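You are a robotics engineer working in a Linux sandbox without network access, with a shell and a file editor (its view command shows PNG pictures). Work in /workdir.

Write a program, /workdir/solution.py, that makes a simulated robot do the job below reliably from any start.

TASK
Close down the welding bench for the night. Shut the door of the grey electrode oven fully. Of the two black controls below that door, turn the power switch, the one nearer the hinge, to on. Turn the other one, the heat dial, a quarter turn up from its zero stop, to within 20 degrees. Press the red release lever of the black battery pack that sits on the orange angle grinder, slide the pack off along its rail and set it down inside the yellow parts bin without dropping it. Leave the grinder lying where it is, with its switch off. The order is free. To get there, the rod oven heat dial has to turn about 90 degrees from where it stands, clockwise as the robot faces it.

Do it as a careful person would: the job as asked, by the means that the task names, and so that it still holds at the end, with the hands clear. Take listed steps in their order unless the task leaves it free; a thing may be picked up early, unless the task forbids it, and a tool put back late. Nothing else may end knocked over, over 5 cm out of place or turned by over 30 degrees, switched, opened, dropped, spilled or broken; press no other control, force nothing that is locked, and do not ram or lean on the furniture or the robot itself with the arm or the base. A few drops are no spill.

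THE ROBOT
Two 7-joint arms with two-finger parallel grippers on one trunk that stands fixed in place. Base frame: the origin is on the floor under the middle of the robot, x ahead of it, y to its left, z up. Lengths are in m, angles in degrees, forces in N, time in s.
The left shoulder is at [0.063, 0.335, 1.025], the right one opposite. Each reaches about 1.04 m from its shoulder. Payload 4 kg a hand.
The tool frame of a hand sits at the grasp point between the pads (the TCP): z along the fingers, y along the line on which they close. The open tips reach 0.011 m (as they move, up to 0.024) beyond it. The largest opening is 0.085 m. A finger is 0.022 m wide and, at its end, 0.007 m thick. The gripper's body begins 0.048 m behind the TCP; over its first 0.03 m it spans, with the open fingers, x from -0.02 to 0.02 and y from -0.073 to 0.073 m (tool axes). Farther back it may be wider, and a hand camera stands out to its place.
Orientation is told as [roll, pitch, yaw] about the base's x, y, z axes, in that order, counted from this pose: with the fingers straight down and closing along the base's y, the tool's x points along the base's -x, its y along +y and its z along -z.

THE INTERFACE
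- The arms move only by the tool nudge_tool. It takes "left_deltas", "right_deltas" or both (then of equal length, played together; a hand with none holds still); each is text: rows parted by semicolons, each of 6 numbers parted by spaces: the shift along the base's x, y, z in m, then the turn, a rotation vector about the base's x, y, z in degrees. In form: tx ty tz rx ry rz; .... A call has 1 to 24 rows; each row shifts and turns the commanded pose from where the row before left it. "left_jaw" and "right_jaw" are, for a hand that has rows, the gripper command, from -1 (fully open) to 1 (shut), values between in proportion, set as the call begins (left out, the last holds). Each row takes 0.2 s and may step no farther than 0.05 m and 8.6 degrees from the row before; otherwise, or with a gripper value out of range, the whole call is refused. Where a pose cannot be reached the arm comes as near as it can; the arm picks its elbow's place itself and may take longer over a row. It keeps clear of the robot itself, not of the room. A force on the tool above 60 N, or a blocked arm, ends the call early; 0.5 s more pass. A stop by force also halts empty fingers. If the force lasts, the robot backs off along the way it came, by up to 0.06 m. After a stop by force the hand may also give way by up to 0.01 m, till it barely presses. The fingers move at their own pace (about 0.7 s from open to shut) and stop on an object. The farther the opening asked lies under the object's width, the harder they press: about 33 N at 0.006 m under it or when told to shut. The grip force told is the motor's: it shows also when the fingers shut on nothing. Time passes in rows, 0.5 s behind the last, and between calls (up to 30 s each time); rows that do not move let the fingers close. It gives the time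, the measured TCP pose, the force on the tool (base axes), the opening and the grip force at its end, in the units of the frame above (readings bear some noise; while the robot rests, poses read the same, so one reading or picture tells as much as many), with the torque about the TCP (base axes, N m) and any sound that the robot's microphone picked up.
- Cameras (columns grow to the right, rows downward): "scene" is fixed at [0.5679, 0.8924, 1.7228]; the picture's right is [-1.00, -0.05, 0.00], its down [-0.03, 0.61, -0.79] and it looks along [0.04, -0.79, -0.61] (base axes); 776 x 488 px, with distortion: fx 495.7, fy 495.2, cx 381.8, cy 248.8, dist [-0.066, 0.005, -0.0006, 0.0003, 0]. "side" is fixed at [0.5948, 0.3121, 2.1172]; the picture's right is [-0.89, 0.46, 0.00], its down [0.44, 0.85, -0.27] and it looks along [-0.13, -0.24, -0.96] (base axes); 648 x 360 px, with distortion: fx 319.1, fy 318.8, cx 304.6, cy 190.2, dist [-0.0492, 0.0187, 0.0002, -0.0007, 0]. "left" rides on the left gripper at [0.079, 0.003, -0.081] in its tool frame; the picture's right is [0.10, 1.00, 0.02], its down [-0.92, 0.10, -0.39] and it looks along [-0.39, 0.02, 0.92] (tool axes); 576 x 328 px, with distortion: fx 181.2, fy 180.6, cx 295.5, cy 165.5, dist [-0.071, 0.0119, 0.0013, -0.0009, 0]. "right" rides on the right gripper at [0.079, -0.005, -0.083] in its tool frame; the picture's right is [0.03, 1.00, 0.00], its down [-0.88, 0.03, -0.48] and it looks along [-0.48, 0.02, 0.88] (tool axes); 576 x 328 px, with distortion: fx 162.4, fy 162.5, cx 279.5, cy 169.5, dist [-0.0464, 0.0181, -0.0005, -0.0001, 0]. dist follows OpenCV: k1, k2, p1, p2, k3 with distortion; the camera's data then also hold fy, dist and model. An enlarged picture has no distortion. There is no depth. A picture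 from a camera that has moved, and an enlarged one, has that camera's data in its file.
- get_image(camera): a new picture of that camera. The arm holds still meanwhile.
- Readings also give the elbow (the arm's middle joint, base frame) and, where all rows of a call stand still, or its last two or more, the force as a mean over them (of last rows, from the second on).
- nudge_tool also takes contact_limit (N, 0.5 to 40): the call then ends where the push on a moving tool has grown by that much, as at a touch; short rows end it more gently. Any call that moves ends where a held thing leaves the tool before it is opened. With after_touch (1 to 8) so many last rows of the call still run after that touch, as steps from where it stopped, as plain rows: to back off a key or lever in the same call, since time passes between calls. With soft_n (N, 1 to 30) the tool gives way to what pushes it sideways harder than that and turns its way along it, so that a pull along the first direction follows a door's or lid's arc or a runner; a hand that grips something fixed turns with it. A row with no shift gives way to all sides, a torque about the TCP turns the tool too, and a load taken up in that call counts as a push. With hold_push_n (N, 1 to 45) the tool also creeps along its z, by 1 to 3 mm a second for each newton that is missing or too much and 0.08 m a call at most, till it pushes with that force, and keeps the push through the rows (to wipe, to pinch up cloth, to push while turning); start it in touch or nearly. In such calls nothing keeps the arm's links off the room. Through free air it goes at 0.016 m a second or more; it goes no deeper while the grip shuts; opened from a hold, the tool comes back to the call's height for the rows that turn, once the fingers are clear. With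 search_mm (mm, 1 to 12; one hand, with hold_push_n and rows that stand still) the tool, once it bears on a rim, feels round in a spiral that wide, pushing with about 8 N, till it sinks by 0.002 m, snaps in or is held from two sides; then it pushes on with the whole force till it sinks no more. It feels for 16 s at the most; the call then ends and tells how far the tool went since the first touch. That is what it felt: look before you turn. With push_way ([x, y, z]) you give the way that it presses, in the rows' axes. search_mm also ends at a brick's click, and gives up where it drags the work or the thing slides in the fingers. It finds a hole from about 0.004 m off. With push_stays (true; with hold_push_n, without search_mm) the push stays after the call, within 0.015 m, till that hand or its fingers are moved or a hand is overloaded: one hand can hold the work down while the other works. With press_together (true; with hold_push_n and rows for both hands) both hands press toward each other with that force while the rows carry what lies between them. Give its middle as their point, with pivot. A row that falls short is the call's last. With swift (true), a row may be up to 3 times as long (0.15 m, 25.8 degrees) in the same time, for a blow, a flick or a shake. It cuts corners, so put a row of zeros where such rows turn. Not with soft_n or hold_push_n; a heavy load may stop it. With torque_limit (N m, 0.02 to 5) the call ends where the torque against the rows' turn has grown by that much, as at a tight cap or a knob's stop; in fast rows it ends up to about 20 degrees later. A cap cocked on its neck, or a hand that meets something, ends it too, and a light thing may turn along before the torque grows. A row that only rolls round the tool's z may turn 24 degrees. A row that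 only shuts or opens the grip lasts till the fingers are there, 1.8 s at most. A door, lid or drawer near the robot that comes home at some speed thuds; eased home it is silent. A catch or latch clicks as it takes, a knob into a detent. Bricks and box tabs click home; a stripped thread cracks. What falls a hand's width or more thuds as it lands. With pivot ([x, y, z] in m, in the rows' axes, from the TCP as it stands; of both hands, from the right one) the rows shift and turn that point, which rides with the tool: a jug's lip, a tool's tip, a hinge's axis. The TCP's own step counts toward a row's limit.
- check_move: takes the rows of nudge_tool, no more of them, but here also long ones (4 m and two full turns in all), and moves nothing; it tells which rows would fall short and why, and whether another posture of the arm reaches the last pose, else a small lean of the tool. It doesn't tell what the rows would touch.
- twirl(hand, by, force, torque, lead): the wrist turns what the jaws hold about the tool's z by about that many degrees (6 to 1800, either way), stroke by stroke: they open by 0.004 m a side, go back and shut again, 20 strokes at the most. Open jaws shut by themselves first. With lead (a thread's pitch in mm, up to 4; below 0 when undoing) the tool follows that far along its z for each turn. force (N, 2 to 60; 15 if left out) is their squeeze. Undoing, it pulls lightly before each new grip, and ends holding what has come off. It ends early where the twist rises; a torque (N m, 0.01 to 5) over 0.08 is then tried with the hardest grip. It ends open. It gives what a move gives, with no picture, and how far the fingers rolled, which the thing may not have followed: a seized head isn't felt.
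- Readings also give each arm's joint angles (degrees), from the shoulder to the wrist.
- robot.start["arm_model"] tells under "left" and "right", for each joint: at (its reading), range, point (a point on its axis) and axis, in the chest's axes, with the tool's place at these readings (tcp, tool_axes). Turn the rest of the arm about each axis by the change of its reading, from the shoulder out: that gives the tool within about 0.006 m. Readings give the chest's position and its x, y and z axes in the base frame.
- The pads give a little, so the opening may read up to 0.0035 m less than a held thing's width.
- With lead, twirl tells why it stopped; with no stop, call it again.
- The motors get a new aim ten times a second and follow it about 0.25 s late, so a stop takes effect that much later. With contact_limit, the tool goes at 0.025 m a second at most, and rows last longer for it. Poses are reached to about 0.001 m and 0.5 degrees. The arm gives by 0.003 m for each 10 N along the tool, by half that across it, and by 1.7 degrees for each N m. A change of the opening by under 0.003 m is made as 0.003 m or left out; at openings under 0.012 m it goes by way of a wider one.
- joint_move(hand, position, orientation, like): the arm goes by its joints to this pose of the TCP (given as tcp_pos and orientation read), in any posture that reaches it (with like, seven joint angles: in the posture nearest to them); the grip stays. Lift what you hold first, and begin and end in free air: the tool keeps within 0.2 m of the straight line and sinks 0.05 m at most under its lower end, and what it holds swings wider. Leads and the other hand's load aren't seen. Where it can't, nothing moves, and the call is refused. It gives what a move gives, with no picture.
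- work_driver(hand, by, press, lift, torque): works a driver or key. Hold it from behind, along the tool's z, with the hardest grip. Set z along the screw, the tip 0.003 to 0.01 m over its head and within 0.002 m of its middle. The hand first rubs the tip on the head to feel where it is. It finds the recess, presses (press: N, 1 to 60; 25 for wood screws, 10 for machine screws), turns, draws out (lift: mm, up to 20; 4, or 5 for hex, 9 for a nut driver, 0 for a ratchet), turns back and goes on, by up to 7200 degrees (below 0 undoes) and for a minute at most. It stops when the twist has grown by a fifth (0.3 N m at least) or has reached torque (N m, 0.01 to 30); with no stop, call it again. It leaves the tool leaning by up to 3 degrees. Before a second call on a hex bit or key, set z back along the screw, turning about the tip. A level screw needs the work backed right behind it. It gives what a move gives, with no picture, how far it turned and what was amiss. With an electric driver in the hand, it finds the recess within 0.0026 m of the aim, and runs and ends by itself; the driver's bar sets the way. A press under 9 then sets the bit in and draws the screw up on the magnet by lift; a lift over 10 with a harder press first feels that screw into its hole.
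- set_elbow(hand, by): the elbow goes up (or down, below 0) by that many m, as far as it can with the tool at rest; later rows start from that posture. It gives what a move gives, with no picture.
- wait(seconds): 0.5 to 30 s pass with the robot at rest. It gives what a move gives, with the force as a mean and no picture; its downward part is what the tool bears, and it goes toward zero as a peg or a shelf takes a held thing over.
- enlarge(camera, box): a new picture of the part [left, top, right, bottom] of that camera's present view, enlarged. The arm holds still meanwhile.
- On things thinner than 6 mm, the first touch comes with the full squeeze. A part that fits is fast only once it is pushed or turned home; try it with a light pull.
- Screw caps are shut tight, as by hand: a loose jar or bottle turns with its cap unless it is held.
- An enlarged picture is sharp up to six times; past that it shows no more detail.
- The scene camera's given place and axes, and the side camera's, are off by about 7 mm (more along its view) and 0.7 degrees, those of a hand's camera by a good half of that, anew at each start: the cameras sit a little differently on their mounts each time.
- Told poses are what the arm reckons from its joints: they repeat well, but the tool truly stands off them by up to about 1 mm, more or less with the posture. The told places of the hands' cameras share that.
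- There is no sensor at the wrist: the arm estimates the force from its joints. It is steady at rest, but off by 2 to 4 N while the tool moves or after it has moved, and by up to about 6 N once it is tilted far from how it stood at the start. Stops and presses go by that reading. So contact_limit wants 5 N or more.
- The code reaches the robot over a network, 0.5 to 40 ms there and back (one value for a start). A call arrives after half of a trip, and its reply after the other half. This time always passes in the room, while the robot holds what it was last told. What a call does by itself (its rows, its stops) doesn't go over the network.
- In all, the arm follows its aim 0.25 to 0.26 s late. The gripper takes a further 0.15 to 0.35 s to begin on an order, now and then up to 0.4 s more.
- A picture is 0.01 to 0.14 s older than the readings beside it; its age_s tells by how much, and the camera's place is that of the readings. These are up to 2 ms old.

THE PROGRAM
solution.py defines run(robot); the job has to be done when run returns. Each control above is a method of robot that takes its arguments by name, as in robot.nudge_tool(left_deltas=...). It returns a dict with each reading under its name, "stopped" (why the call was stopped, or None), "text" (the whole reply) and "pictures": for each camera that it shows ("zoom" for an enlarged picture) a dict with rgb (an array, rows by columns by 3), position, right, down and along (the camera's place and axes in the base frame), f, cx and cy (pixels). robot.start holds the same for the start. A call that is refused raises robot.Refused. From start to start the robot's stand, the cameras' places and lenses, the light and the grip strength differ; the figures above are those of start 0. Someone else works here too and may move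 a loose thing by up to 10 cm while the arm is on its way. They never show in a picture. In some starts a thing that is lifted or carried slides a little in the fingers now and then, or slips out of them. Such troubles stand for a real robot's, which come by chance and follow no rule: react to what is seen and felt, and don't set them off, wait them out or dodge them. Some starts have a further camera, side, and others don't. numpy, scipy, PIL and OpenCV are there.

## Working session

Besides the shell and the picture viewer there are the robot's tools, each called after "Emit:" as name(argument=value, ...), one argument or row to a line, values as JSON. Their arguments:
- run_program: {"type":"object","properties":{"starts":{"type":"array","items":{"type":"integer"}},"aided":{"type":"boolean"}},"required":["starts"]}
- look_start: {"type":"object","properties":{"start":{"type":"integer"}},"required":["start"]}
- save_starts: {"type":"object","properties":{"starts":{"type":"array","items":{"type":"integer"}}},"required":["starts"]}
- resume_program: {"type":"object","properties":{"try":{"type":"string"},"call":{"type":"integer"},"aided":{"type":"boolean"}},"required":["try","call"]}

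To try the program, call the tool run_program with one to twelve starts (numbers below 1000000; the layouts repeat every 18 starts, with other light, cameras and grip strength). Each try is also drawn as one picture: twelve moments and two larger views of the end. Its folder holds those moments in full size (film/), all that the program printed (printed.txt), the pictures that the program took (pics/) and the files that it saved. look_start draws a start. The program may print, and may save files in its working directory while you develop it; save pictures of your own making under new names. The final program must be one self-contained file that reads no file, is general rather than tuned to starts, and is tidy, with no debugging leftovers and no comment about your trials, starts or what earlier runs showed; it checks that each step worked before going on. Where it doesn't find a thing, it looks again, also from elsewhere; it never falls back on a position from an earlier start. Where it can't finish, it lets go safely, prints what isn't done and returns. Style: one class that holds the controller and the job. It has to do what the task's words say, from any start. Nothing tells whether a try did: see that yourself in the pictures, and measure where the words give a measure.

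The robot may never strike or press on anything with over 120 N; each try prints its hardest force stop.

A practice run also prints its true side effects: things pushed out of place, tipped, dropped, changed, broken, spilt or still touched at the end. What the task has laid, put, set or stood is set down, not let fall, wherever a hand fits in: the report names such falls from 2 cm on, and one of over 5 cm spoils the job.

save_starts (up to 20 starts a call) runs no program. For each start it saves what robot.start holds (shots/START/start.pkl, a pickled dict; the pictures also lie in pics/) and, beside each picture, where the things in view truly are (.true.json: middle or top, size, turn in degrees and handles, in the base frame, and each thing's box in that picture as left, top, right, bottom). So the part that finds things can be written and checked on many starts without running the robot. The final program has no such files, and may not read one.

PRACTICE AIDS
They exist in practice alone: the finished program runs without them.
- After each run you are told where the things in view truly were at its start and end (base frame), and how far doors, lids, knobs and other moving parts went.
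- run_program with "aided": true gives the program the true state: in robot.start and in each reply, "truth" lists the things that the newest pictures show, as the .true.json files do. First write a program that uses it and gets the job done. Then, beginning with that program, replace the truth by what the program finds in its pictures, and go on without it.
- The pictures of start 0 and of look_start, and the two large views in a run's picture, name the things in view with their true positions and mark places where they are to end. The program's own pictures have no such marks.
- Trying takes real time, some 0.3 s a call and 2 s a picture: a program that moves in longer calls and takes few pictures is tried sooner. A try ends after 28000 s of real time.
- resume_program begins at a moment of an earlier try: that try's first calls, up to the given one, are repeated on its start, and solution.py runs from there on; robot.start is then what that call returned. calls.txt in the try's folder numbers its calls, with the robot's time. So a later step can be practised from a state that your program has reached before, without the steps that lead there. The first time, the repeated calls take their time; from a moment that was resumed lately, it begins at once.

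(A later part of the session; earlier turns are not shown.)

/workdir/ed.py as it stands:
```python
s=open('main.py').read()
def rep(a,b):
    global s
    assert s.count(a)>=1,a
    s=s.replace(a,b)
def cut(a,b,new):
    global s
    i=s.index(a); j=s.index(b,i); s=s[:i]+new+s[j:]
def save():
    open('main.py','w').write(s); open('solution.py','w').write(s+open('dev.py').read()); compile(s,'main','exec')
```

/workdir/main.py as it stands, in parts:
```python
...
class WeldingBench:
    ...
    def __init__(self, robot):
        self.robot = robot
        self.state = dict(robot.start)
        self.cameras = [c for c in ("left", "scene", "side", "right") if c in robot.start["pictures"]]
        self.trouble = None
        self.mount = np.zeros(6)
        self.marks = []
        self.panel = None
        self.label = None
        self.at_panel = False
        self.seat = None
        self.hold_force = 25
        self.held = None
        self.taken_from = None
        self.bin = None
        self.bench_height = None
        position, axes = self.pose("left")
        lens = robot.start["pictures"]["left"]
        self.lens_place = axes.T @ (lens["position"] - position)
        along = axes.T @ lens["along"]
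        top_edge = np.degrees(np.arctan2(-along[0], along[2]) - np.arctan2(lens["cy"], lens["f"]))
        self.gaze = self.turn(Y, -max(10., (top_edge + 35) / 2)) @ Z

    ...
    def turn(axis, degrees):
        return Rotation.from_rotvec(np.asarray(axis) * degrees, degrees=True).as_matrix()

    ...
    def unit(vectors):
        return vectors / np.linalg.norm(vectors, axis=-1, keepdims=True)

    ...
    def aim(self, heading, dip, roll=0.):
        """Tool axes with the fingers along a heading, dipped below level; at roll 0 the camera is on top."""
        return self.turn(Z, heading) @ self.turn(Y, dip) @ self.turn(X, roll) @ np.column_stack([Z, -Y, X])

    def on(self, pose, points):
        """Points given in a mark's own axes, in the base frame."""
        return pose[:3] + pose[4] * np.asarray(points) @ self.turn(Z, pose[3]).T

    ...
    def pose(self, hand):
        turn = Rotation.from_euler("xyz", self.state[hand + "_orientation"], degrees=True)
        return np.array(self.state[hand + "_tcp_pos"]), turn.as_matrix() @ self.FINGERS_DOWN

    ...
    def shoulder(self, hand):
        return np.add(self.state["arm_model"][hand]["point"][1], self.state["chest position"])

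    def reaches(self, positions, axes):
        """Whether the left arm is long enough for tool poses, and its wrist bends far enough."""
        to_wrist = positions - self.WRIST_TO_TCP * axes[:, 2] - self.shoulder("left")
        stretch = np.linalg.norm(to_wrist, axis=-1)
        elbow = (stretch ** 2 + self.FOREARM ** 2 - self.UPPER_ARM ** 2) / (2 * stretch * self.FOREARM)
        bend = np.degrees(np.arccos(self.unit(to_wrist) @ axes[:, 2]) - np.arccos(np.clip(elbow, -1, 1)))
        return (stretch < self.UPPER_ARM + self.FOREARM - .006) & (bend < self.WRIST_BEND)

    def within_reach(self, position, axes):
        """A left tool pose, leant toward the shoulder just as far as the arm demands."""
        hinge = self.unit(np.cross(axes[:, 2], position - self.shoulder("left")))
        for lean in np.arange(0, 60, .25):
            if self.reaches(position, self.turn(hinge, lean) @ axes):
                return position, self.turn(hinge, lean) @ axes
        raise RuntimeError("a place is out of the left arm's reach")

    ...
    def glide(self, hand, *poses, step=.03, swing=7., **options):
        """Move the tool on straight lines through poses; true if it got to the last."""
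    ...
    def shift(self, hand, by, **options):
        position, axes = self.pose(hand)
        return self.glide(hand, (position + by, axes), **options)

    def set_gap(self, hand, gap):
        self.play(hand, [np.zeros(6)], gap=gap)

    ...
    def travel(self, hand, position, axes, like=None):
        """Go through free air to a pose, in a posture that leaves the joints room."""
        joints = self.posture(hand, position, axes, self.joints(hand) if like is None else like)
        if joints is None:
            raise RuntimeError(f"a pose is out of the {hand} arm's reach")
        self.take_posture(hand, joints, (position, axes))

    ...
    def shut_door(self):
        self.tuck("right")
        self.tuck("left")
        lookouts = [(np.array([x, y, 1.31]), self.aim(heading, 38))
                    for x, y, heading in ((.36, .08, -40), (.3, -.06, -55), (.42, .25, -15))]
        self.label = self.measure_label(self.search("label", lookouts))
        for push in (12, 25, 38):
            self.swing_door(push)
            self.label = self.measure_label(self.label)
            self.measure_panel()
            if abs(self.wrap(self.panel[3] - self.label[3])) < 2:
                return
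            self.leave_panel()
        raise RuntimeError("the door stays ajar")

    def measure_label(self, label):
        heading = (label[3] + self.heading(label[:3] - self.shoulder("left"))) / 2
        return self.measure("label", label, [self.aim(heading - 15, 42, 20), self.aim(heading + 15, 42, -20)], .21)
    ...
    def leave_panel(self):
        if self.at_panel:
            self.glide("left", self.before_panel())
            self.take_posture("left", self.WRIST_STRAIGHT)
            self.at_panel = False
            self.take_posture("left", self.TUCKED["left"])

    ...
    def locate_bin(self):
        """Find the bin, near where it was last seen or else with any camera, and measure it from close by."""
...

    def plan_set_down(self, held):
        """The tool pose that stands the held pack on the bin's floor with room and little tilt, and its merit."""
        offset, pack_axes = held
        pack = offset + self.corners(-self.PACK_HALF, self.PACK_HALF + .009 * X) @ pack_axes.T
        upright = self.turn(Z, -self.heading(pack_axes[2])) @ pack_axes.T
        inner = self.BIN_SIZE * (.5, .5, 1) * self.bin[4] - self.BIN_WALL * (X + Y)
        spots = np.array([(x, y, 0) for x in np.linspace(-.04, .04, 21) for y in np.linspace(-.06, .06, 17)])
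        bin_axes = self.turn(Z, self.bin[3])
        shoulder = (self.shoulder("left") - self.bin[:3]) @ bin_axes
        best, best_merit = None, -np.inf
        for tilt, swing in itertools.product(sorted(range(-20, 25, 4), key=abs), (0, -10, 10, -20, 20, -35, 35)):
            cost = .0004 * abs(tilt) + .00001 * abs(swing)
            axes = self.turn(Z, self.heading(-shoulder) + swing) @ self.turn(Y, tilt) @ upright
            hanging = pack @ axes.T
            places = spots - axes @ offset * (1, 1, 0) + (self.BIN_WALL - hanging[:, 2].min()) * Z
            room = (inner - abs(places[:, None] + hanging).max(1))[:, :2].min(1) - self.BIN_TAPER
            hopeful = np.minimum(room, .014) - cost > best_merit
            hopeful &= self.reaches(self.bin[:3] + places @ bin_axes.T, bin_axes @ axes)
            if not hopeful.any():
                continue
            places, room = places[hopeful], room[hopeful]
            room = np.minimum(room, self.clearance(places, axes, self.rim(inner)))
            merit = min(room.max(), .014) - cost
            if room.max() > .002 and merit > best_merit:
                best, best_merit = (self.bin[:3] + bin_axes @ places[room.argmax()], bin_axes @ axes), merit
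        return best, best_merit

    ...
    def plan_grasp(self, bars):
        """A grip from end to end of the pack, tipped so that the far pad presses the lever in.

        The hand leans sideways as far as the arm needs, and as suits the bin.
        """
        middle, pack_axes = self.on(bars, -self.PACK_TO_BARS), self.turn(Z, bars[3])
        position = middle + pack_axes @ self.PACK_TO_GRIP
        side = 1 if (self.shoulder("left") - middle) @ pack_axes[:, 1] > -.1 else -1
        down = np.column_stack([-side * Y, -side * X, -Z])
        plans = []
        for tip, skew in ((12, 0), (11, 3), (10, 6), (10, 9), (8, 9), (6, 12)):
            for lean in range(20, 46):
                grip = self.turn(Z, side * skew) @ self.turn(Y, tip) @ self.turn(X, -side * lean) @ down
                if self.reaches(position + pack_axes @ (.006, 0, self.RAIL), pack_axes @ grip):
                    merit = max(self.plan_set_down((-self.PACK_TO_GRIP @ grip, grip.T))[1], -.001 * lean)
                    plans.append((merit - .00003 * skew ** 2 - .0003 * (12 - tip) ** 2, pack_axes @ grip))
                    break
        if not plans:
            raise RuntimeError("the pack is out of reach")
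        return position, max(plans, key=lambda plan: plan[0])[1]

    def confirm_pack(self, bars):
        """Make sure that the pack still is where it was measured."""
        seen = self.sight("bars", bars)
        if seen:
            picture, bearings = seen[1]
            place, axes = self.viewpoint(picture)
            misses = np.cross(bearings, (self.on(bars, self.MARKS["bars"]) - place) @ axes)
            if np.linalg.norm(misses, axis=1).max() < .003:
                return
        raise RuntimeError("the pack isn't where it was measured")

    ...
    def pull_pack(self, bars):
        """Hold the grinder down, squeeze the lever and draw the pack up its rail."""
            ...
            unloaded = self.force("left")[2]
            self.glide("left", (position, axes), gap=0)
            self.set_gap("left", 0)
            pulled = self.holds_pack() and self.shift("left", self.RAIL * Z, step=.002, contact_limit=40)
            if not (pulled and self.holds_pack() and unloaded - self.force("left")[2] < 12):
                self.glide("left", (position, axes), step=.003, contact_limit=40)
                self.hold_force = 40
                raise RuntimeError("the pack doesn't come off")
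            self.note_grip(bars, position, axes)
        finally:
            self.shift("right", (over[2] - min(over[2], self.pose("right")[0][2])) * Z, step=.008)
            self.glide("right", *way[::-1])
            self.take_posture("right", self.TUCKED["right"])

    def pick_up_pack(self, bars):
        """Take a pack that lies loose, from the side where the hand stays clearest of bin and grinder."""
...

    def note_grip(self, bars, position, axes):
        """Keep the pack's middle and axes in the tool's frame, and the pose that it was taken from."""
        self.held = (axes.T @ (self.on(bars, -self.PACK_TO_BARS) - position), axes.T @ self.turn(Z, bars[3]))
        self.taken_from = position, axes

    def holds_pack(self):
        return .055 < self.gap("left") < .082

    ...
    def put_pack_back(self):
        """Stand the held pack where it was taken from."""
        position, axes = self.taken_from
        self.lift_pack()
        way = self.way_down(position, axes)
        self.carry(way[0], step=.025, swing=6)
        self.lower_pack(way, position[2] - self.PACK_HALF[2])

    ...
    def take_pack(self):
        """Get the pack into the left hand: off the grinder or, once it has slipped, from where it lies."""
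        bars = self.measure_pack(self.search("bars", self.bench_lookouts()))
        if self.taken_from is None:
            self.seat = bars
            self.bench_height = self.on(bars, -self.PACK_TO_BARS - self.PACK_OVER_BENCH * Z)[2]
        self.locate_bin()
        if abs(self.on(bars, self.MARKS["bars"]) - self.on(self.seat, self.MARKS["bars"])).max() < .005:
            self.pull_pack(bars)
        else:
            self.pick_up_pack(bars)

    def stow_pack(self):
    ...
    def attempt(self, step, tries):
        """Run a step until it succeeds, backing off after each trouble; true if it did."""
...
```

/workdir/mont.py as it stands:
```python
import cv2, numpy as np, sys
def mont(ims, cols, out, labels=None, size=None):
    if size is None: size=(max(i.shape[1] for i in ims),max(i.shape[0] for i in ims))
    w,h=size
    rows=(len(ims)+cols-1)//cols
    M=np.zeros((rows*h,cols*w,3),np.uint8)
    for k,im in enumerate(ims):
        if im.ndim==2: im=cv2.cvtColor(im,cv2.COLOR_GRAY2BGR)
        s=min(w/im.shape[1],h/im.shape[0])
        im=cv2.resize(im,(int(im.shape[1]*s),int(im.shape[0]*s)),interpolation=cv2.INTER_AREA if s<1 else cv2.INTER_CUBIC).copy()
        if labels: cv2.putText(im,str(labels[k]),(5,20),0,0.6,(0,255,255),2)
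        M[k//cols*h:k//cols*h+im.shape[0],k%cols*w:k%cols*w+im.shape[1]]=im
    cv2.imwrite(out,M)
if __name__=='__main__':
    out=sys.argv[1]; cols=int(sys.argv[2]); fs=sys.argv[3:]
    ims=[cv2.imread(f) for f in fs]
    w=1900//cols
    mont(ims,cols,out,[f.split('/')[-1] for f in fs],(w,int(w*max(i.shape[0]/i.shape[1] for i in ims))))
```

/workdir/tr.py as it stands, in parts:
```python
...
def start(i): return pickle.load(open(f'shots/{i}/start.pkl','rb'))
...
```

```bash
cd /workdir && cp main.py main_v2.py && cat > tmp/e4.py <<'E'
from ed import *
rep("np.linalg.norm(misses, axis=1).max() < .003","np.linalg.norm(misses, axis=1).max() < .004")
rep('''        self.bin = None
''','''        self.bin = None
        self.bin_drawn = False
''')
rep('''    def plan_set_down(self, held):''','''    def draw_bin_nearer(self):
        """Pinch the bin by a side wall and slide it a little toward the shoulder."""
        inward = self.unit((self.shoulder("left") - self.bin[:3]) * (1, 1, 0))
        grip, axes = self.on(self.bin, self.BIN_SIZE * (-.15, .49, .9)), self.aim(self.bin[3], 48)
        self.set_gap("left", .04)
        self.travel("left", grip + .06 * Z, axes)
        if self.glide("left", (grip, axes), step=.005, contact_limit=7):
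            self.bin_drawn = True
            self.set_gap("left", 0)
            self.shift("left", .04 * inward, step=.004, contact_limit=12)
            self.set_gap("left", .04)
        self.shift("left", .06 * Z, step=.015)
        self.locate_bin()

    def plan_set_down(self, held):''')
rep('''                    merit = max(self.plan_set_down((-self.PACK_TO_GRIP @ grip, grip.T))[1], -.001 * lean)
                    plans.append((merit - .00003 * skew ** 2 - .0003 * (12 - tip) ** 2, pack_axes @ grip))
''','''                    merit = max(self.plan_set_down(self.in_tool_frame(bars, position, axes))[1], -.001 * lean)
                    plans.append((merit - .00003 * skew ** 2 - .0003 * (12 - tip) ** 2, axes))
''')
rep('''                grip = self.turn(Z, side * skew) @ self.turn(Y, tip) @ self.turn(X, -side * lean) @ down
                if self.reaches(position + pack_axes @ (.006, 0, self.RAIL), pack_axes @ grip):
''','''                axes = pack_axes @ self.turn(Z, side * skew) @ self.turn(Y, tip) @ self.turn(X, -side * lean) @ down
                if self.reaches(position + pack_axes @ (.006, 0, self.RAIL), axes):
''')
cut("    def note_grip(","    def holds_pack(",'''    def in_tool_frame(self, bars, position, axes):
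        """The pack's middle and axes as seen from a tool pose."""
        return axes.T @ (self.on(bars, -self.PACK_TO_BARS) - position), axes.T @ self.turn(Z, bars[3])

''')
rep("self.note_grip(bars, position, axes)","self.held, self.taken_from = self.in_tool_frame(bars, position, axes), (position, axes)")
rep('''        if abs(self.on(bars, self.MARKS["bars"]) - self.on(self.seat, self.MARKS["bars"])).max() < .005:
            self.pull_pack(bars)
        else:
            self.pick_up_pack(bars)
''','''        if abs(self.on(bars, self.MARKS["bars"]) - self.on(self.seat, self.MARKS["bars"])).max() > .005:
            self.pick_up_pack(bars)
            return
        if not self.bin_drawn and not self.plan_set_down(self.in_tool_frame(bars, *self.plan_grasp(bars)))[0]:
            self.draw_bin_nearer()
        self.pull_pack(bars)
''')
rep('''        self.leave_panel()
        if not self.held:
''','''        self.leave_panel()
        if self.held and not self.plan_set_down(self.held)[0]:
            self.put_pack_back()
        if not self.held:
''')
save()
E
python3 tmp/e4.py; cat > inj.py <<'E'
import sys
mode=sys.argv[1]
open('solution.py','w').write(open('main.py').read()+open('dev.py').read()+'''
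MODE=%r
class Inj(Dev):
    done=False
    def carry(s,*poses,**k):
        if MODE.startswith('drop') and not s.done:
            s.done=True; d=np.array(eval(MODE[4:])); p,a=s.pose('left')
            s.glide('left',s.within_reach(p+d[:3]*(1,1,0),s.turn(Z,d[3])@a),s.within_reach(p+d[:3],s.turn(Z,d[3])@a)); s.set_gap('left',.085); s.shift('left',-.05*s.pose('left')[1][:,2]-.01*X); s.set_gap('left',0)
        return super().carry(*poses,**k)
    def plan_set_down(s,held):
        if MODE=='far' and not s.bin_drawn: return None,-np.inf
        if MODE=='late' and s.taken_from and not s.bin_drawn: return None,-np.inf
        return super().plan_set_down(held)
def run(robot):
    robot.start['pictures']={c:robot.get_image(camera=c)['pictures'][c] for c in ('left','scene')}
    d=Inj(robot); d.log=[]
    try: print(d.attempt(d.stow_pack,4),d.attempt(d.clear_hands,2))
    finally: open('log.txt','w').write('\\n'.join(d.log)+'\\n')
'''%mode)
E
python3 inj.py late; awk '$1>=61 && $1<=67' runs/023_start31/log.txt runs/023_start21/log.txt| cut -c1-170
```

```text
61 # pointer heat dial 31.1
62 nudge l 113.8 [0.4638, -0.0934, 1.0357] F [1.6, 0.5, -0.3] T [0.04, 0.2, -0.28] g 0.0297 q [85, 27, 23, 124, -57, -45, 20]  
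63 joint l 116.8 [0.3259, -0.0981, 1.1322] F [0.8, -1.4, 0.7] T [0.33, 0.3, 0.23] g 0.0297 q [60, -5, 2, 125, -36, 0, 31] dq6 
64 joint l 122.9 [0.285, 0.2228, 1.2907] F [0.3, -0.3, -0.6] T [0.04, 0.0, 0.02] g 0.0297 q [25, -12, 0, 72, 0, 108, 0] dq0 
65 joint l 126.6 [0.5501, 0.2999, 1.2202] F [-0.6, 1.6, -0.7] T [-0.2, -0.14, 0.07] g 0.0297 q [5, -4, 2, 93, -2, 49, 3] dq2 
67   detect bars left [ 0.7099  0.2165  1.001  -5.75    1.    ]
61 nudge l 115.0 [0.4497, 0.0153, 1.0387] F [2.1, 0.4, 0.5] T [0.13, -0.33, -0.2] g 0.0296 q [87, 22, 22, 134, -70, -54, 22]  
62 joint l 118.4 [0.3256, -0.0982, 1.133] F [-0.1, -1.2, -0.8] T [-0.19, -0.03, 0.27] g 0.0296 q [60, -5, 2, 125, -37, 0, 31] dq7 
63 joint l 124.5 [0.2853, 0.2234, 1.2913] F [1.0, -0.9, -0.2] T [0.1, -0.17, 0.09] g 0.0296 q [25, -12, 0, 72, 0, 108, 0] dq0 
64 joint l 128.2 [0.5496, 0.3005, 1.2195] F [1.7, 0.0, 0.4] T [-0.06, -0.23, 0.07] g 0.0296 q [7, -4, 4, 93, -2, 49, 3] dq4 
66   detect bars left [0.6253 0.3674 0.9969 6.5    1.    ]
67 joint l 131.0 [0.5208, 0.3447, 1.0629] F [2.6, 1.1, -0.2] T [0.06, -0.15, -0.09] g 0.0296 q [5, -1, -1, 117, 24, 29, -37] dq1 
```

Emit:
resume_program(
  try="023_start31",
  call=64,
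)

```text
start 31: the program ran to its end; ended at 307 s after 115 calls; force stops 0; side effects: none; picture: runs/024_start31/film.png
truly, at the start (base frame, m): rod oven door middle [0.472, -0.145, 1.129], turned to 39.4 degrees (shut 0.0, open 110.0); rod oven power switch middle [0.598, -0.064, 0.968], turned to -0.0 degrees (shut 0.0, open 90.0); rod oven heat dial middle [0.59, -0.143, 0.968], turned to -0.0 degrees (shut 0.0, open 120.0); angle grinder middle [0.594, 0.257, 0.949], turned 174.0 degrees; battery pack middle [0.703, 0.217, 0.981], turned 174.0 degrees; parts bin middle [0.914, 0.175, 0.953], turned 174.0 degrees; grinding disc middle [0.474, 0.24, 0.985], turned to 0.0 degrees (shut 0.0, open 360.0); angle grinder switch middle [0.563, 0.231, 0.976], slid to 0.0 (shut 0.0, open 0.012)
truly, at the end (base frame, m): rod oven door middle [0.582, -0.185, 1.129], turned to -0.0 degrees (shut 0.0, open 110.0); rod oven power switch middle [0.598, -0.064, 0.968], turned to 90.0 degrees (shut 0.0, open 90.0); rod oven heat dial middle [0.589, -0.144, 0.968], turned to 91.3 degrees (shut 0.0, open 120.0); angle grinder middle [0.595, 0.258, 0.949], turned 174.0 degrees; battery pack middle [0.865, 0.169, 0.934], turned -101.0 degrees; parts bin middle [0.876, 0.179, 0.953], turned 175.0 degrees; grinding disc middle [0.475, 0.241, 0.985], turned to 0.0 degrees (shut 0.0, open 360.0); angle grinder switch middle [0.565, 0.232, 0.976], slid to 0.0 (shut 0.0, open 0.012)
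truly, parts that move: rod oven door turns from 0 (shut) to 110 (open) degrees: 39.4 at the start, -0 to 39.4 on the way, -0 at the end; rod oven power switch turns from 0 (shut) to 90 (open) degrees: -0 at the start, -0 to 90 on the way, 90 at the end; rod oven heat dial turns from 0 (shut) to 120 (open) degrees: -0 at the start, -0 to 91.3 on the way, 91.3 at the end; grinding disc turns from 0 (shut) to 360 (open) degrees: 0 at the start, 0 to 0 on the way, 0 at the end; angle grinder switch slides from 0 (shut) to 12 (open) mm: 0 at the start, 0 to 0 on the way, 0 at the end; welding bench fourth drawer slides from 0 (shut) to 340 (open) mm: 0 at the start, 0 to 0 on the way, 0 at the end; first battery pack release turns from 0 (shut) to 14 (open) degrees: -0 at the start, -0 to 11.9 on the way, -0 at the end; welding bench third drawer slides from 0 (shut) to 340 (open) mm: 0 at the start, 0 to 0 on the way, 0 at the end
trouble at 40 RuntimeError('the bin is out of reach')
True True
```

```bash
cd /workdir && awk '$1>=40' runs/024_start31/log.txt | grep -v detect | cut -c1-230; python3 inj.py 'drop(.085,0,-.066,25)'
```

```text
40 # pack_in_hand (array([-0.0073, 0.0018, 0.0149]), array([[ 0.185 , -0.7323, 0.6554], [-0.9813, -0.1009, 0.1642], [-0.0541, -0.6735, -0.7372]])) cpu 0.0
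40 !!TROUBLE RuntimeError('the bin is out of reach')
40 # lowest 0.1138
41 nudge l 187.8 [0.7065, 0.2164, 1.0703] F [-0.4, -0.5, -2.6] T [0.21, 0.02, 0.04] g 0.0728 q [-8, 63, -9, 11, -35, 111, 78]  
42 nudge l 188.9 [0.7066, 0.2158, 1.106] F [0.0, 0.0, -2.9] T [0.34, 0.02, 0.09] g 0.0728 q [-9, 60, -9, 11, -36, 110, 75]  
43 nudge l 193.8 [0.7066, 0.2156, 1.0027] F [-0.8, 0.1, -2.4] T [0.24, -0.04, 0.37] g 0.0728 q [-9, 64, -8, 22, -33, 104, 84]  
44 nudge l 196.7 [0.7062, 0.2175, 0.9908] F [-1.7, 1.8, 1.1] T [0.5, -0.04, -0.03] g 0.0728 q [-9, 65, -9, 23, -33, 103, 86]  !['heard: snap', "stopped in row 12 (left hand): the force on the tool changed by as much as was asked; 
46 # pack_in_hand (array([-0.0073, 0.0019, 0.0149]), array([[ 0.1767, -0.7316, 0.6585], [-0.9831, -0.0984, 0.1545], [-0.0483, -0.6746, -0.7366]])) cpu 0.0
46 # lowest 0.0411
47 nudge l 197.9 [0.7064, 0.2154, 0.9914] F [-1.3, -0.9, 1.6] T [0.33, 0.13, 0.31] g 0.0851 q [-9, 64, -8, 23, -33, 104, 86]  
48 nudge l 201.1 [0.7061, 0.2162, 1.1053] F [-0.6, -1.8, 2.6] T [0.49, -0.03, 0.28] g 0.0851 q [-9, 60, -10, 11, -35, 110, 75]  
49 joint l 205.6 [0.7476, 0.2048, 1.1552] F [-0.7, 1.6, 0.1] T [-0.1, -0.05, -0.16] g 0.0851 q [10, 27, 1, 62, -1, 52, 1] dq0 
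50 # fit_bin [ 0.9123 0.1747 0.9102 -5.7767 0.9673] cpu 0.1
50 # pack_in_bin False cpu 0.1
51 joint l 208.5 [0.5501, 0.3003, 1.2201] F [1.1, 1.3, -0.6] T [-0.08, 0.06, -0.01] g 0.0851 q [4, -4, 2, 93, -2, 49, 3] dq2 
54 joint l 211.3 [0.6031, 0.2153, 1.0691] F [-0.1, 3.0, 0.3] T [-0.23, 0.02, -0.2] g 0.0851 q [16, 11, -2, 102, 22, 32, -33] dq2 
57 joint l 216.7 [0.6456, 0.2697, 1.0903] F [-1.6, 0.0, 1.2] T [0.18, -0.02, -0.03] g 0.0851 q [-1, 22, -2, 76, -11, 59, 58] dq2 
60 joint l 218.9 [0.6675, 0.3089, 1.0719] F [-0.3, -0.5, 0.1] T [0.12, 0.29, 0.04] g 0.0851 q [-16, 35, -2, 63, -34, 77, 86] dq2 
62 # adjust bars [ 0.7088  0.2161  1.0028 -5.6003  0.9839] mount [-0.0042  0.0017 -0.0078 -0.1213 -0.2277 -0.0526] mis [1.5 1.5] cpu 0.0
63 joint l 224.1 [0.7484, 0.2048, 1.155] F [0.3, 2.0, -1.1] T [-0.16, 0.07, -0.1] g 0.0851 q [10, 28, 0, 62, -1, 52, 1] dq0 
64 # fit_bin [ 0.9122 0.1748 0.9102 -5.6621 0.9735] cpu 0.1
64 # plan_grasp (array([0.7062, 0.2164, 0.9903]), array([[ 0.1142, -0.9885, -0.0989], [-0.8936, -0.0587, -0.445 ], [ 0.4341, 0.1392, -0.89 ]])) cpu 0.0
65 nudge l 225.7 [0.7484, 0.2049, 1.1549] F [0.3, 2.0, -1.1] T [-0.16, 0.1, -0.11] g 0.0396 q [10, 28, 0, 62, -1, 52, 1]  
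66 joint l 227.5 [0.9004, 0.2718, 1.0488] F [0.2, 0.6, -1.0] T [0.07, -0.18, 0.13] g 0.0396 q [4, 50, 1, 43, -3, 45, 4] dq1 
67 nudge l 230.4 [0.8989, 0.272, 0.9885] F [0.7, 2.5, 0.5] T [0.02, 0.24, -0.28] g 0.0396 q [3, 51, 0, 52, -4, 35, 5]  
68 nudge l 231.7 [0.8988, 0.272, 0.9904] F [0.4, 2.7, 1.1] T [-0.66, -0.19, 0.07] g 0.0033 q [3, 51, -1, 52, -4, 35, 5]  
69 nudge l 234.2 [0.8604, 0.2785, 0.9898] F [2.7, 1.7, 2.2] T [-0.52, 0.35, 0.21] g 0.0033 q [2, 45, -1, 64, -4, 29, 6]  
70 nudge l 235.6 [0.8599, 0.2786, 0.9888] F [0.7, 1.3, -1.1] T [0.01, 0.12, -0.01] g 0.04 q [3, 45, 0, 64, -4, 29, 5]  
71 nudge l 236.9 [0.8594, 0.2788, 1.0491] F [-0.4, 1.7, -1.4] T [-0.02, 0.23, -0.14] g 0.04 q [3, 43, 0, 57, -3, 38, 4]  
72 joint l 238.4 [0.7478, 0.2046, 1.1554] F [-0.2, 1.1, -0.3] T [0.09, 0.0, 0.18] g 0.04 q [10, 27, 0, 62, 0, 52, 1] dq0 
73 # fit_bin [ 0.874 0.1788 0.9102 -5.1048 0.9761] cpu 0.1
74 joint l 239.6 [0.7094, 0.209, 1.1557] F [0.3, 0.9, -0.2] T [0.33, 0.24, 0.08] g 0.04 q [10, 22, 0, 71, 0, 49, 0] dq1 
75 # fit_bin [ 0.8744 0.1788 0.9102 -5.127 0.9748] cpu 0.1
75 # plan_grasp (array([0.7062, 0.2164, 0.9903]), array([[ 0.1421, -0.9831, -0.1156], [-0.8411, -0.0584, -0.5377], [ 0.5219, 0.1736, -0.8352]])) cpu 0.4
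76 nudge l 241.6 [0.7099, 0.2091, 1.1557] F [0.6, 1.4, 0.2] T [0.22, 0.26, 0.03] g 0.0851 q [10, 22, 0, 71, 0, 49, 0]  
77 joint l 246.1 [0.7248, 0.217, 1.0787] F [0.4, -0.7, 0.8] T [0.31, 0.09, 0.11] g 0.0851 q [-6, 62, -10, 9, -27, 108, 74] dq7 
78 nudge l 247.1 [0.7159, 0.217, 1.0402] F [-0.2, -1.7, 1.8] T [0.34, -0.07, 0.14] g 0.0851 q [-6, 62, -9, 14, -26, 107, 77]  
80 # confirm 0.0024
81 nudge r 248.0 [0.2767, -0.453, 1.2909] F [-1.3, -0.7, 0.4] T [0.18, -0.21, 0.11] g 0.0 q [-28, -12, 1, 72, 0, 108, -1]  
82 joint r 252.2 [0.4109, 0.0647, 1.2407] F [-0.5, -1.4, -0.1] T [0.59, -0.1, -0.01] g 0.0 q [48, 2, -3, 81, 5, 56, -53] dq3 
83 nudge r 255.2 [0.617, 0.2174, 1.0275] F [-0.8, -1.0, 0.7] T [0.24, -0.03, -0.03] g 0.0 q [43, 41, -3, 63, 3, 35, -47]  
85 # confirm 0.0023
86 nudge r 259.1 [0.6172, 0.2175, 0.995] F [0.1, -1.7, 2.0] T [0.18, 0.32, -0.07] g 0.0 q [43, 43, -3, 67, 3, 30, -47]  !["stopped in row 16 (right hand): the force on the tool changed by as much as was asked; the commanded pose n
87 nudge r 261.3 [0.6167, 0.217, 0.9948] F [-6.5, -8.9, 24.4] T [0.2, 0.36, -0.06] g 0.0 q [43, 42, -3, 69, 3, 27, -47]  
89 # confirm 0.0023
90 nudge l 264.1 [0.7077, 0.2163, 0.9896] F [-0.4, 0.2, 2.5] T [0.39, 0.33, 0.19] g 0.0851 q [-6, 62, -9, 23, -25, 102, 81]  
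91 nudge l 265.7 [0.7064, 0.2175, 0.9918] F [-2.5, 0.9, 3.6] T [0.6, 0.29, -0.09] g 0.0739 q [-6, 63, -9, 21, -25, 104, 81]  
92 nudge l 266.4 [0.7064, 0.2175, 0.9918] F [-2.1, 0.7, 2.9] T [0.51, 0.27, 0.0] g 0.0739 q [-6, 63, -9, 21, -25, 104, 81]  
93 nudge l 269.2 [0.7077, 0.2157, 1.0101] F [0.0, -1.0, -2.6] T [0.35, 0.06, 0.19] g 0.0739 q [-6, 64, -9, 15, -25, 108, 78]  !['heard: pop']
94 nudge r 270.7 [0.6169, 0.2174, 1.0017] F [-0.6, -0.1, -0.4] T [0.18, -0.12, -0.23] g 0.0 q [43, 42, -3, 66, 3, 32, -47]  
95 nudge r 273.8 [0.4113, 0.0637, 1.2406] F [-0.4, -1.4, -1.7] T [0.68, -0.08, -0.05] g 0.0 q [48, 2, -2, 82, 4, 56, -52]  
96 joint r 277.9 [0.2767, -0.4532, 1.2912] F [-0.8, -1.0, -0.6] T [0.35, -0.07, -0.14] g 0.0 q [-28, -12, 1, 72, 0, 108, 0] dq2 
96 # lowest 0.0671
97 nudge l 279.4 [0.7075, 0.2161, 1.0627] F [-1.3, 0.3, -2.3] T [0.21, 0.04, 0.18] g 0.0739 q [-6, 61, -10, 12, -26, 110, 75]  
99 # pack_in_hand (array([-0.0055, 0.0011, 0.0132]), array([[ 0.2174, -0.8254, 0.521 ], [-0.9745, -0.1534, 0.1636], [-0.0551, -0.5433, -0.8377]])) cpu 0.0
100 nudge l 284.6 [0.8697, 0.1756, 1.0695] F [-0.2, 1.5, -4.9] T [-0.12, -0.04, 0.01] g 0.0739 q [11, 58, 14, 16, -19, 75, -4]  
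101 # fit_bin [ 0.8775 0.1774 0.9102 -5.0128 0.9754] cpu 0.0
103 # pack_in_hand (array([-0.0056, 0.0019, 0.0145]), array([[ 0.2195, -0.8271, 0.5175], [-0.9744, -0.1596, 0.1582], [-0.0482, -0.539 , -0.8409]])) cpu 0.0
104 nudge l 289.7 [0.8702, 0.1747, 0.9682] F [-0.4, 2.3, -3.7] T [-0.13, 0.27, -0.1] g 0.0739 q [10, 67, 14, 11, -18, 78, -4]  
105 nudge l 293.9 [0.8685, 0.1762, 0.9505] F [0.2, 2.0, -0.6] T [-0.18, 0.14, -0.11] g 0.0739 q [11, 65, 13, 20, -18, 72, -2]  !["stopped in row 17 (left hand): the force on the tool changed by as much as was asked; the commanded 
107 # pack_in_hand (array([-0.0049, 0.0014, 0.0136]), array([[ 0.2181, -0.8285, 0.5157], [-0.9749, -0.1609, 0.1538], [-0.0444, -0.5363, -0.8428]])) cpu 0.0
107 # lowest -0.0008
108 nudge l 295.1 [0.8679, 0.1764, 0.9501] F [-0.3, 1.7, -0.2] T [-0.02, 0.09, 0.01] g 0.0851 q [11, 65, 13, 20, -18, 71, -2]  
109 nudge l 298.3 [0.87, 0.1751, 1.0711] F [-0.3, 0.8, 0.1] T [0.17, 0.05, -0.01] g 0.0851 q [10, 61, 13, 9, -18, 79, -5]  
110 joint l 301.7 [0.7105, 0.2094, 1.1553] F [0.4, 2.0, 0.1] T [-0.02, 0.16, 0.01] g 0.0851 q [11, 22, 1, 71, -1, 49, 1] dq1 
111 # fit_bin [ 0.8736 0.1791 0.9102 -5.2178 0.9747] cpu 0.1
111 # pack_in_bin True cpu 0.1
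112 joint l 305.5 [0.3048, 0.2817, 1.2908] F [-1.1, 1.2, 0.7] T [0.03, -0.19, -0.03] g 0.0851 q [10, -12, 0, 72, 0, 108, 1] dq0 
113 joint l 306.8 [0.2857, 0.2225, 1.2909] F [0.0, 1.0, 0.6] T [-0.12, -0.08, 0.1] g 0.0851 q [24, -12, -1, 72, 0, 108, 0] dq1 
```

Emit:
resume_program(
  try="023_start21",
  call=63,
)

```text
start 21: the program ran to its end; ended at 261 s after 85 calls; force stops 0; side effects: none; picture: runs/025_start21/film.png
truly, at the start (base frame, m): rod oven door middle [0.471, -0.034, 1.121], turned to 40.0 degrees (shut 0.0, open 110.0); rod oven power switch middle [0.577, 0.072, 0.96], turned to -0.0 degrees (shut 0.0, open 90.0); rod oven heat dial middle [0.586, -0.008, 0.96], turned to -0.0 degrees (shut 0.0, open 120.0); angle grinder middle [0.503, 0.384, 0.94], turned -173.0 degrees; battery pack middle [0.618, 0.368, 0.972], turned -173.0 degrees; parts bin middle [0.834, 0.373, 0.944], turned -173.0 degrees; grinding disc middle [0.39, 0.341, 0.976], turned to 0.0 degrees (shut 0.0, open 360.0); angle grinder switch middle [0.479, 0.352, 0.968], slid to 0.0 (shut 0.0, open 0.012)
truly, at the end (base frame, m): rod oven door middle [0.588, -0.051, 1.121], turned to -0.0 degrees (shut 0.0, open 110.0); rod oven power switch middle [0.577, 0.071, 0.96], turned to 90.0 degrees (shut 0.0, open 90.0); rod oven heat dial middle [0.586, -0.009, 0.96], turned to 90.8 degrees (shut 0.0, open 120.0); angle grinder middle [0.503, 0.384, 0.94], turned -173.0 degrees; battery pack middle [0.814, 0.386, 0.926], turned -177.0 degrees; parts bin middle [0.832, 0.39, 0.944], turned -174.0 degrees; grinding disc middle [0.39, 0.341, 0.976], turned to -0.0 degrees (shut 0.0, open 360.0); angle grinder switch middle [0.479, 0.352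, 0.968], slid to 0.0 (shut 0.0, open 0.012)
truly, parts that move: rod oven door turns from 0 (shut) to 110 (open) degrees: 40 at the start, -0 to 40 on the way, -0 at the end; rod oven power switch turns from 0 (shut) to 90 (open) degrees: -0 at the start, -0 to 90 on the way, 90 at the end; rod oven heat dial turns from 0 (shut) to 120 (open) degrees: -0 at the start, -0 to 90.8 on the way, 90.8 at the end; grinding disc turns from 0 (shut) to 360 (open) degrees: 0 at the start, 0 to 0 on the way, -0 at the end; angle grinder switch slides from 0 (shut) to 12 (open) mm: 0 at the start, 0 to 0 on the way, 0 at the end; first battery pack release turns from 0 (shut) to 14 (open) degrees: -0 at the start, -0 to 13.3 on the way, -0 at the end; welding bench fourth drawer slides from 0 (shut) to 340 (open) mm: 0 at the start, 0 to 0 on the way, 0 at the end; welding bench third drawer slides from 0 (shut) to 340 (open) mm: 0 at the start, 0 to 0 on the way, 0 at the end
trouble at 42 RuntimeError('the pack slipped out of the fingers')
True True
```

```bash
cd /workdir && grep -v detect runs/025_start21/log.txt | awk '$1>=36 || /fit_bin/' | cut -c1-200; python3 inj.py 'drop(.04,.07,.03,0)'
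```

```text
14 # fit_bin [0.8342 0.3707 0.9002 6.3927 0.9877] cpu 0.1
16 # fit_bin [0.834 0.3721 0.9002 6.663 0.9882] cpu 0.1
36 nudge r 182.8 [0.3408, 0.1859, 1.2328] F [0.3, 0.3, -1.2] T [0.21, -0.24, 0.32] g 0.0 q [63, 10, -1, 74, 6, 56, -54]  
37 joint r 187.5 [0.2766, -0.4533, 1.2911] F [0.2, 0.6, -0.4] T [-0.01, 0.05, -0.03] g 0.0 q [-28, -12, 1, 72, 0, 108, 0] dq2 
37 # lowest 0.0683
38 nudge l 189.4 [0.7135, 0.3698, 0.9727] F [-9.2, -4.0, 39.0] T [2.01, -1.98, 0.83] g 0.0704 q [-15, 51, -4, 45, -18, 82, 71]  
39 nudge l 190.6 [0.7139, 0.368, 0.9688] F [-8.2, -4.1, 35.5] T [1.73, -1.88, 0.66] g 0.0856 q [-14, 52, -4, 44, -18, 83, 71]  
40 nudge l 192.2 [0.6931, 0.3855, 0.9826] F [0.5, -1.6, -0.2] T [0.08, 0.21, 0.24] g 0.0853 q [-17, 54, -5, 37, -19, 94, 70]  
41 nudge l 193.9 [0.693, 0.3856, 0.9828] F [0.6, -1.6, -0.2] T [0.07, 0.22, 0.23] g 0.0 q [-17, 54, -5, 36, -19, 94, 70]  
42 nudge l 196.0 [0.6242, 0.3673, 1.0533] F [-0.3, -1.6, -0.2] T [0.09, -0.03, 0.19] g 0.0 q [-16, 50, -9, 34, -13, 109, 88]  
42 !!TROUBLE RuntimeError('the pack slipped out of the fingers')
43 nudge l 197.7 [0.6323, 0.3859, 1.1398] F [0.1, -1.0, -0.3] T [0.02, -0.03, 0.19] g 0.0 q [-19, 45, -10, 26, -15, 112, 86]  
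44 joint l 202.7 [0.6677, 0.3659, 1.1439] F [1.6, 0.4, -0.4] T [0.12, -0.21, 0.03] g 0.0 q [-3, 15, 1, 83, -2, 44, 2] dq1 
45 # fit_bin [0.8323 0.3883 0.9002 5.9015 0.9865] cpu 0.1
45 # pack_in_bin False cpu 0.1
46 joint l 204.5 [0.5498, 0.3001, 1.2203] F [2.1, 0.4, -0.7] T [0.11, -0.17, -0.02] g 0.0 q [0, -4, -2, 93, -3, 49, 4] dq2 
49 joint l 207.6 [0.5979, 0.3319, 1.0103] F [1.9, 0.4, 1.1] T [-0.01, -0.08, 0.11] g 0.0 q [8, 13, 3, 112, 29, 20, -41] dq3 
52 joint l 213.7 [0.6287, 0.395, 1.0345] F [1.7, 0.5, -1.3] T [-0.06, -0.02, 0.17] g 0.0 q [-13, 22, -1, 87, -14, 49, 63] dq0 
55 joint l 216.1 [0.6429, 0.4378, 1.0153] F [0.5, -2.0, 1.0] T [0.33, 0.07, 0.43] g 0.0 q [-29, 35, -2, 74, -36, 69, 93] dq2 
57 # adjust bars [ 0.703   0.3533  0.9448 15.4748  0.9963] mount [ 0.0005  0.0029  0.0002 -0.253   0.0002  0.0271] mis [1.3 1.7] cpu 0.0
58 joint l 221.5 [0.6666, 0.378, 1.1437] F [2.0, 0.8, -1.1] T [-0.13, -0.26, -0.23] g 0.0 q [-4, 15, 1, 83, -2, 44, 2] dq1 
59 # fit_bin [0.8319 0.3886 0.9002 5.8897 0.9884] cpu 0.1
60 nudge l 223.3 [0.6667, 0.378, 1.1437] F [1.9, 0.8, -1.0] T [-0.12, -0.25, -0.22] g 0.0853 q [-4, 15, 1, 83, -2, 44, 2]  
61 joint l 226.0 [0.7007, 0.3527, 1.0515] F [0.6, -0.7, 0.8] T [0.13, -0.13, 0.11] g 0.0853 q [-1, 41, 1, 47, 2, 82, -14] dq0 
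63 # confirm 0.0008
64 nudge l 231.4 [0.7004, 0.3522, 0.9404] F [0.1, 0.0, 0.7] T [0.09, -0.28, 0.07] g 0.0853 q [-1, 43, 0, 63, 2, 64, -15]  
65 nudge l 232.3 [0.7003, 0.3519, 0.9314] F [0.1, -0.5, 1.6] T [0.08, -0.2, 0.32] g 0.0853 q [-1, 43, 0, 64, 2, 63, -15]  
66 nudge l 234.1 [0.7001, 0.3523, 0.9317] F [0.4, -0.8, 1.3] T [0.18, -0.08, 0.06] g 0.068 q [-1, 43, 0, 64, 2, 63, -15]  
66 # lowest -0.0011
67 nudge l 236.6 [0.7002, 0.3528, 1.0526] F [1.0, 0.2, -5.2] T [-0.18, 0.04, 0.05] g 0.068 q [-1, 41, 1, 47, 2, 83, -14]  
69 # pack_in_hand (array([-0.0051, -0.0008, 0.0103]), array([[ 0.9783, -0.0004, 0.2073], [ 0.0002, -1. , -0.0032], [ 0.2073, 0.0031, -0.9783]])) cpu 0.0
70 nudge l 238.9 [0.8187, 0.3865, 1.0511] F [1.4, 0.1, -4.3] T [-0.17, -0.11, 0.05] g 0.068 q [-5, 58, -2, 13, 1, 89, 1]  
71 # fit_bin [0.8336 0.3899 0.9002 5.772 0.9896] cpu 0.0
73 # pack_in_hand (array([-0.0047, -0.0007, 0.0097]), array([[ 0.9782, -0.0014, 0.2075], [-0.0005, -1. , -0.0045], [ 0.2075, 0.0043, -0.9782]])) cpu 0.0
74 nudge l 244.1 [0.8187, 0.3863, 0.9488] F [1.5, -0.3, -3.2] T [0.04, -0.03, 0.09] g 0.068 q [-4, 66, -1, 14, 1, 87, 1]  
75 nudge l 247.2 [0.8178, 0.3861, 0.9371] F [1.2, -0.6, -1.9] T [0.07, 0.09, 0.26] g 0.068 q [-5, 66, -1, 15, 1, 87, 1]  !["stopped in row 13 (left hand): the force on the tool changed by as much as w
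77 # pack_in_hand (array([-0.0051, -0.0005, 0.0105]), array([[ 0.9781, -0.0012, 0.208 ], [-0.0002, -1. , -0.005 ], [ 0.208 , 0.0048, -0.9781]])) cpu 0.0
77 # lowest 0.0029
78 nudge l 248.4 [0.8187, 0.386, 0.9368] F [0.5, -1.2, -0.6] T [0.23, -0.09, 0.2] g 0.0853 q [-4, 67, -1, 14, 1, 87, 1]  
79 nudge l 251.4 [0.8183, 0.3867, 1.0519] F [0.7, 1.5, -0.5] T [-0.13, -0.19, -0.09] g 0.0853 q [-4, 58, -1, 13, 1, 89, 2]  
80 joint l 255.2 [0.6655, 0.3784, 1.1444] F [3.6, -0.4, -0.2] T [0.14, -0.12, -0.1] g 0.0853 q [-6, 15, -1, 83, -1, 44, 2] dq1 
81 # fit_bin [0.8318 0.3885 0.9002 5.758 0.9912] cpu 0.1
81 # pack_in_bin True cpu 0.1
82 joint l 259.2 [0.3077, 0.3541, 1.2904] F [0.2, -0.4, -0.1] T [0.18, -0.19, 0.03] g 0.0853 q [-6, -12, 0, 72, 0, 108, 2] dq0 
83 joint l 261.2 [0.2853, 0.2234, 1.291] F [1.3, 0.3, 0.0] T [-0.1, 0.02, -0.06] g 0.0853 q [23, -12, -1, 72, 0, 108, 0] dq2 
```

Emit:
resume_program(
  try="023_start21",
  call=63,
)

```text
start 21: the program ran to its end; ended at 252 s after 164 calls; force stops 0; side effects: pack was dropped, not set down; picture: runs/026_start21/film.png
truly, at the start (base frame, m): rod oven door middle [0.471, -0.034, 1.121], turned to 40.0 degrees (shut 0.0, open 110.0); rod oven power switch middle [0.577, 0.072, 0.96], turned to -0.0 degrees (shut 0.0, open 90.0); rod oven heat dial middle [0.586, -0.008, 0.96], turned to -0.0 degrees (shut 0.0, open 120.0); angle grinder middle [0.503, 0.384, 0.94], turned -173.0 degrees; battery pack middle [0.618, 0.368, 0.972], turned -173.0 degrees; parts bin middle [0.834, 0.373, 0.944], turned -173.0 degrees; grinding disc middle [0.39, 0.341, 0.976], turned to 0.0 degrees (shut 0.0, open 360.0); angle grinder switch middle [0.479, 0.352, 0.968], slid to 0.0 (shut 0.0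, open 0.012)
truly, at the end (base frame, m): rod oven door middle [0.588, -0.051, 1.121], turned to -0.0 degrees (shut 0.0, open 110.0); rod oven power switch middle [0.577, 0.071, 0.96], turned to 90.0 degrees (shut 0.0, open 90.0); rod oven heat dial middle [0.586, -0.009, 0.96], turned to 90.8 degrees (shut 0.0, open 120.0); angle grinder middle [0.503, 0.384, 0.94], turned -173.0 degrees; battery pack middle [0.629, 0.507, 0.922], turned -175.0 degrees; parts bin middle [0.834, 0.373, 0.944], turned -173.0 degrees; grinding disc middle [0.39, 0.341, 0.976], turned to 0.0 degrees (shut 0.0, open 360.0); angle grinder switch middle [0.479, 0.352, 0.968], slid to 0.0 (shut 0.0, open 0.012)
truly, parts that move: rod oven door turns from 0 (shut) to 110 (open) degrees: 40 at the start, -0 to 40 on the way, -0 at the end; rod oven power switch turns from 0 (shut) to 90 (open) degrees: -0 at the start, -0 to 90 on the way, 90 at the end; rod oven heat dial turns from 0 (shut) to 120 (open) degrees: -0 at the start, -0 to 90.8 on the way, 90.8 at the end; grinding disc turns from 0 (shut) to 360 (open) degrees: 0 at the start, 0 to 0 on the way, 0 at the end; angle grinder switch slides from 0 (shut) to 12 (open) mm: 0 at the start, 0 to 0 on the way, 0 at the end; first battery pack release turns from 0 (shut) to 14 (open) degrees: -0 at the start, -0 to 13.7 on the way, -0 at the end; welding bench fourth drawer slides from 0 (shut) to 340 (open) mm: 0 at the start, 0 to 0 on the way, 0 at the end; welding bench third drawer slides from 0 (shut) to 340 (open) mm: 0 at the start, 0 to 0 on the way, 0 at the end
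trouble at 42 RuntimeError('the pack slipped out of the fingers')
trouble at 81 RuntimeError('no camera shows the bars')
trouble at 120 RuntimeError('no camera shows the bars')
trouble at 159 RuntimeError('no camera shows the bars')
False True
```

```bash
cd /workdir && python3 mont.py tmp/m.png 2 $(ls runs/026_start21/pics/*_left.png | tail -4)
```

```text
(no output)
```

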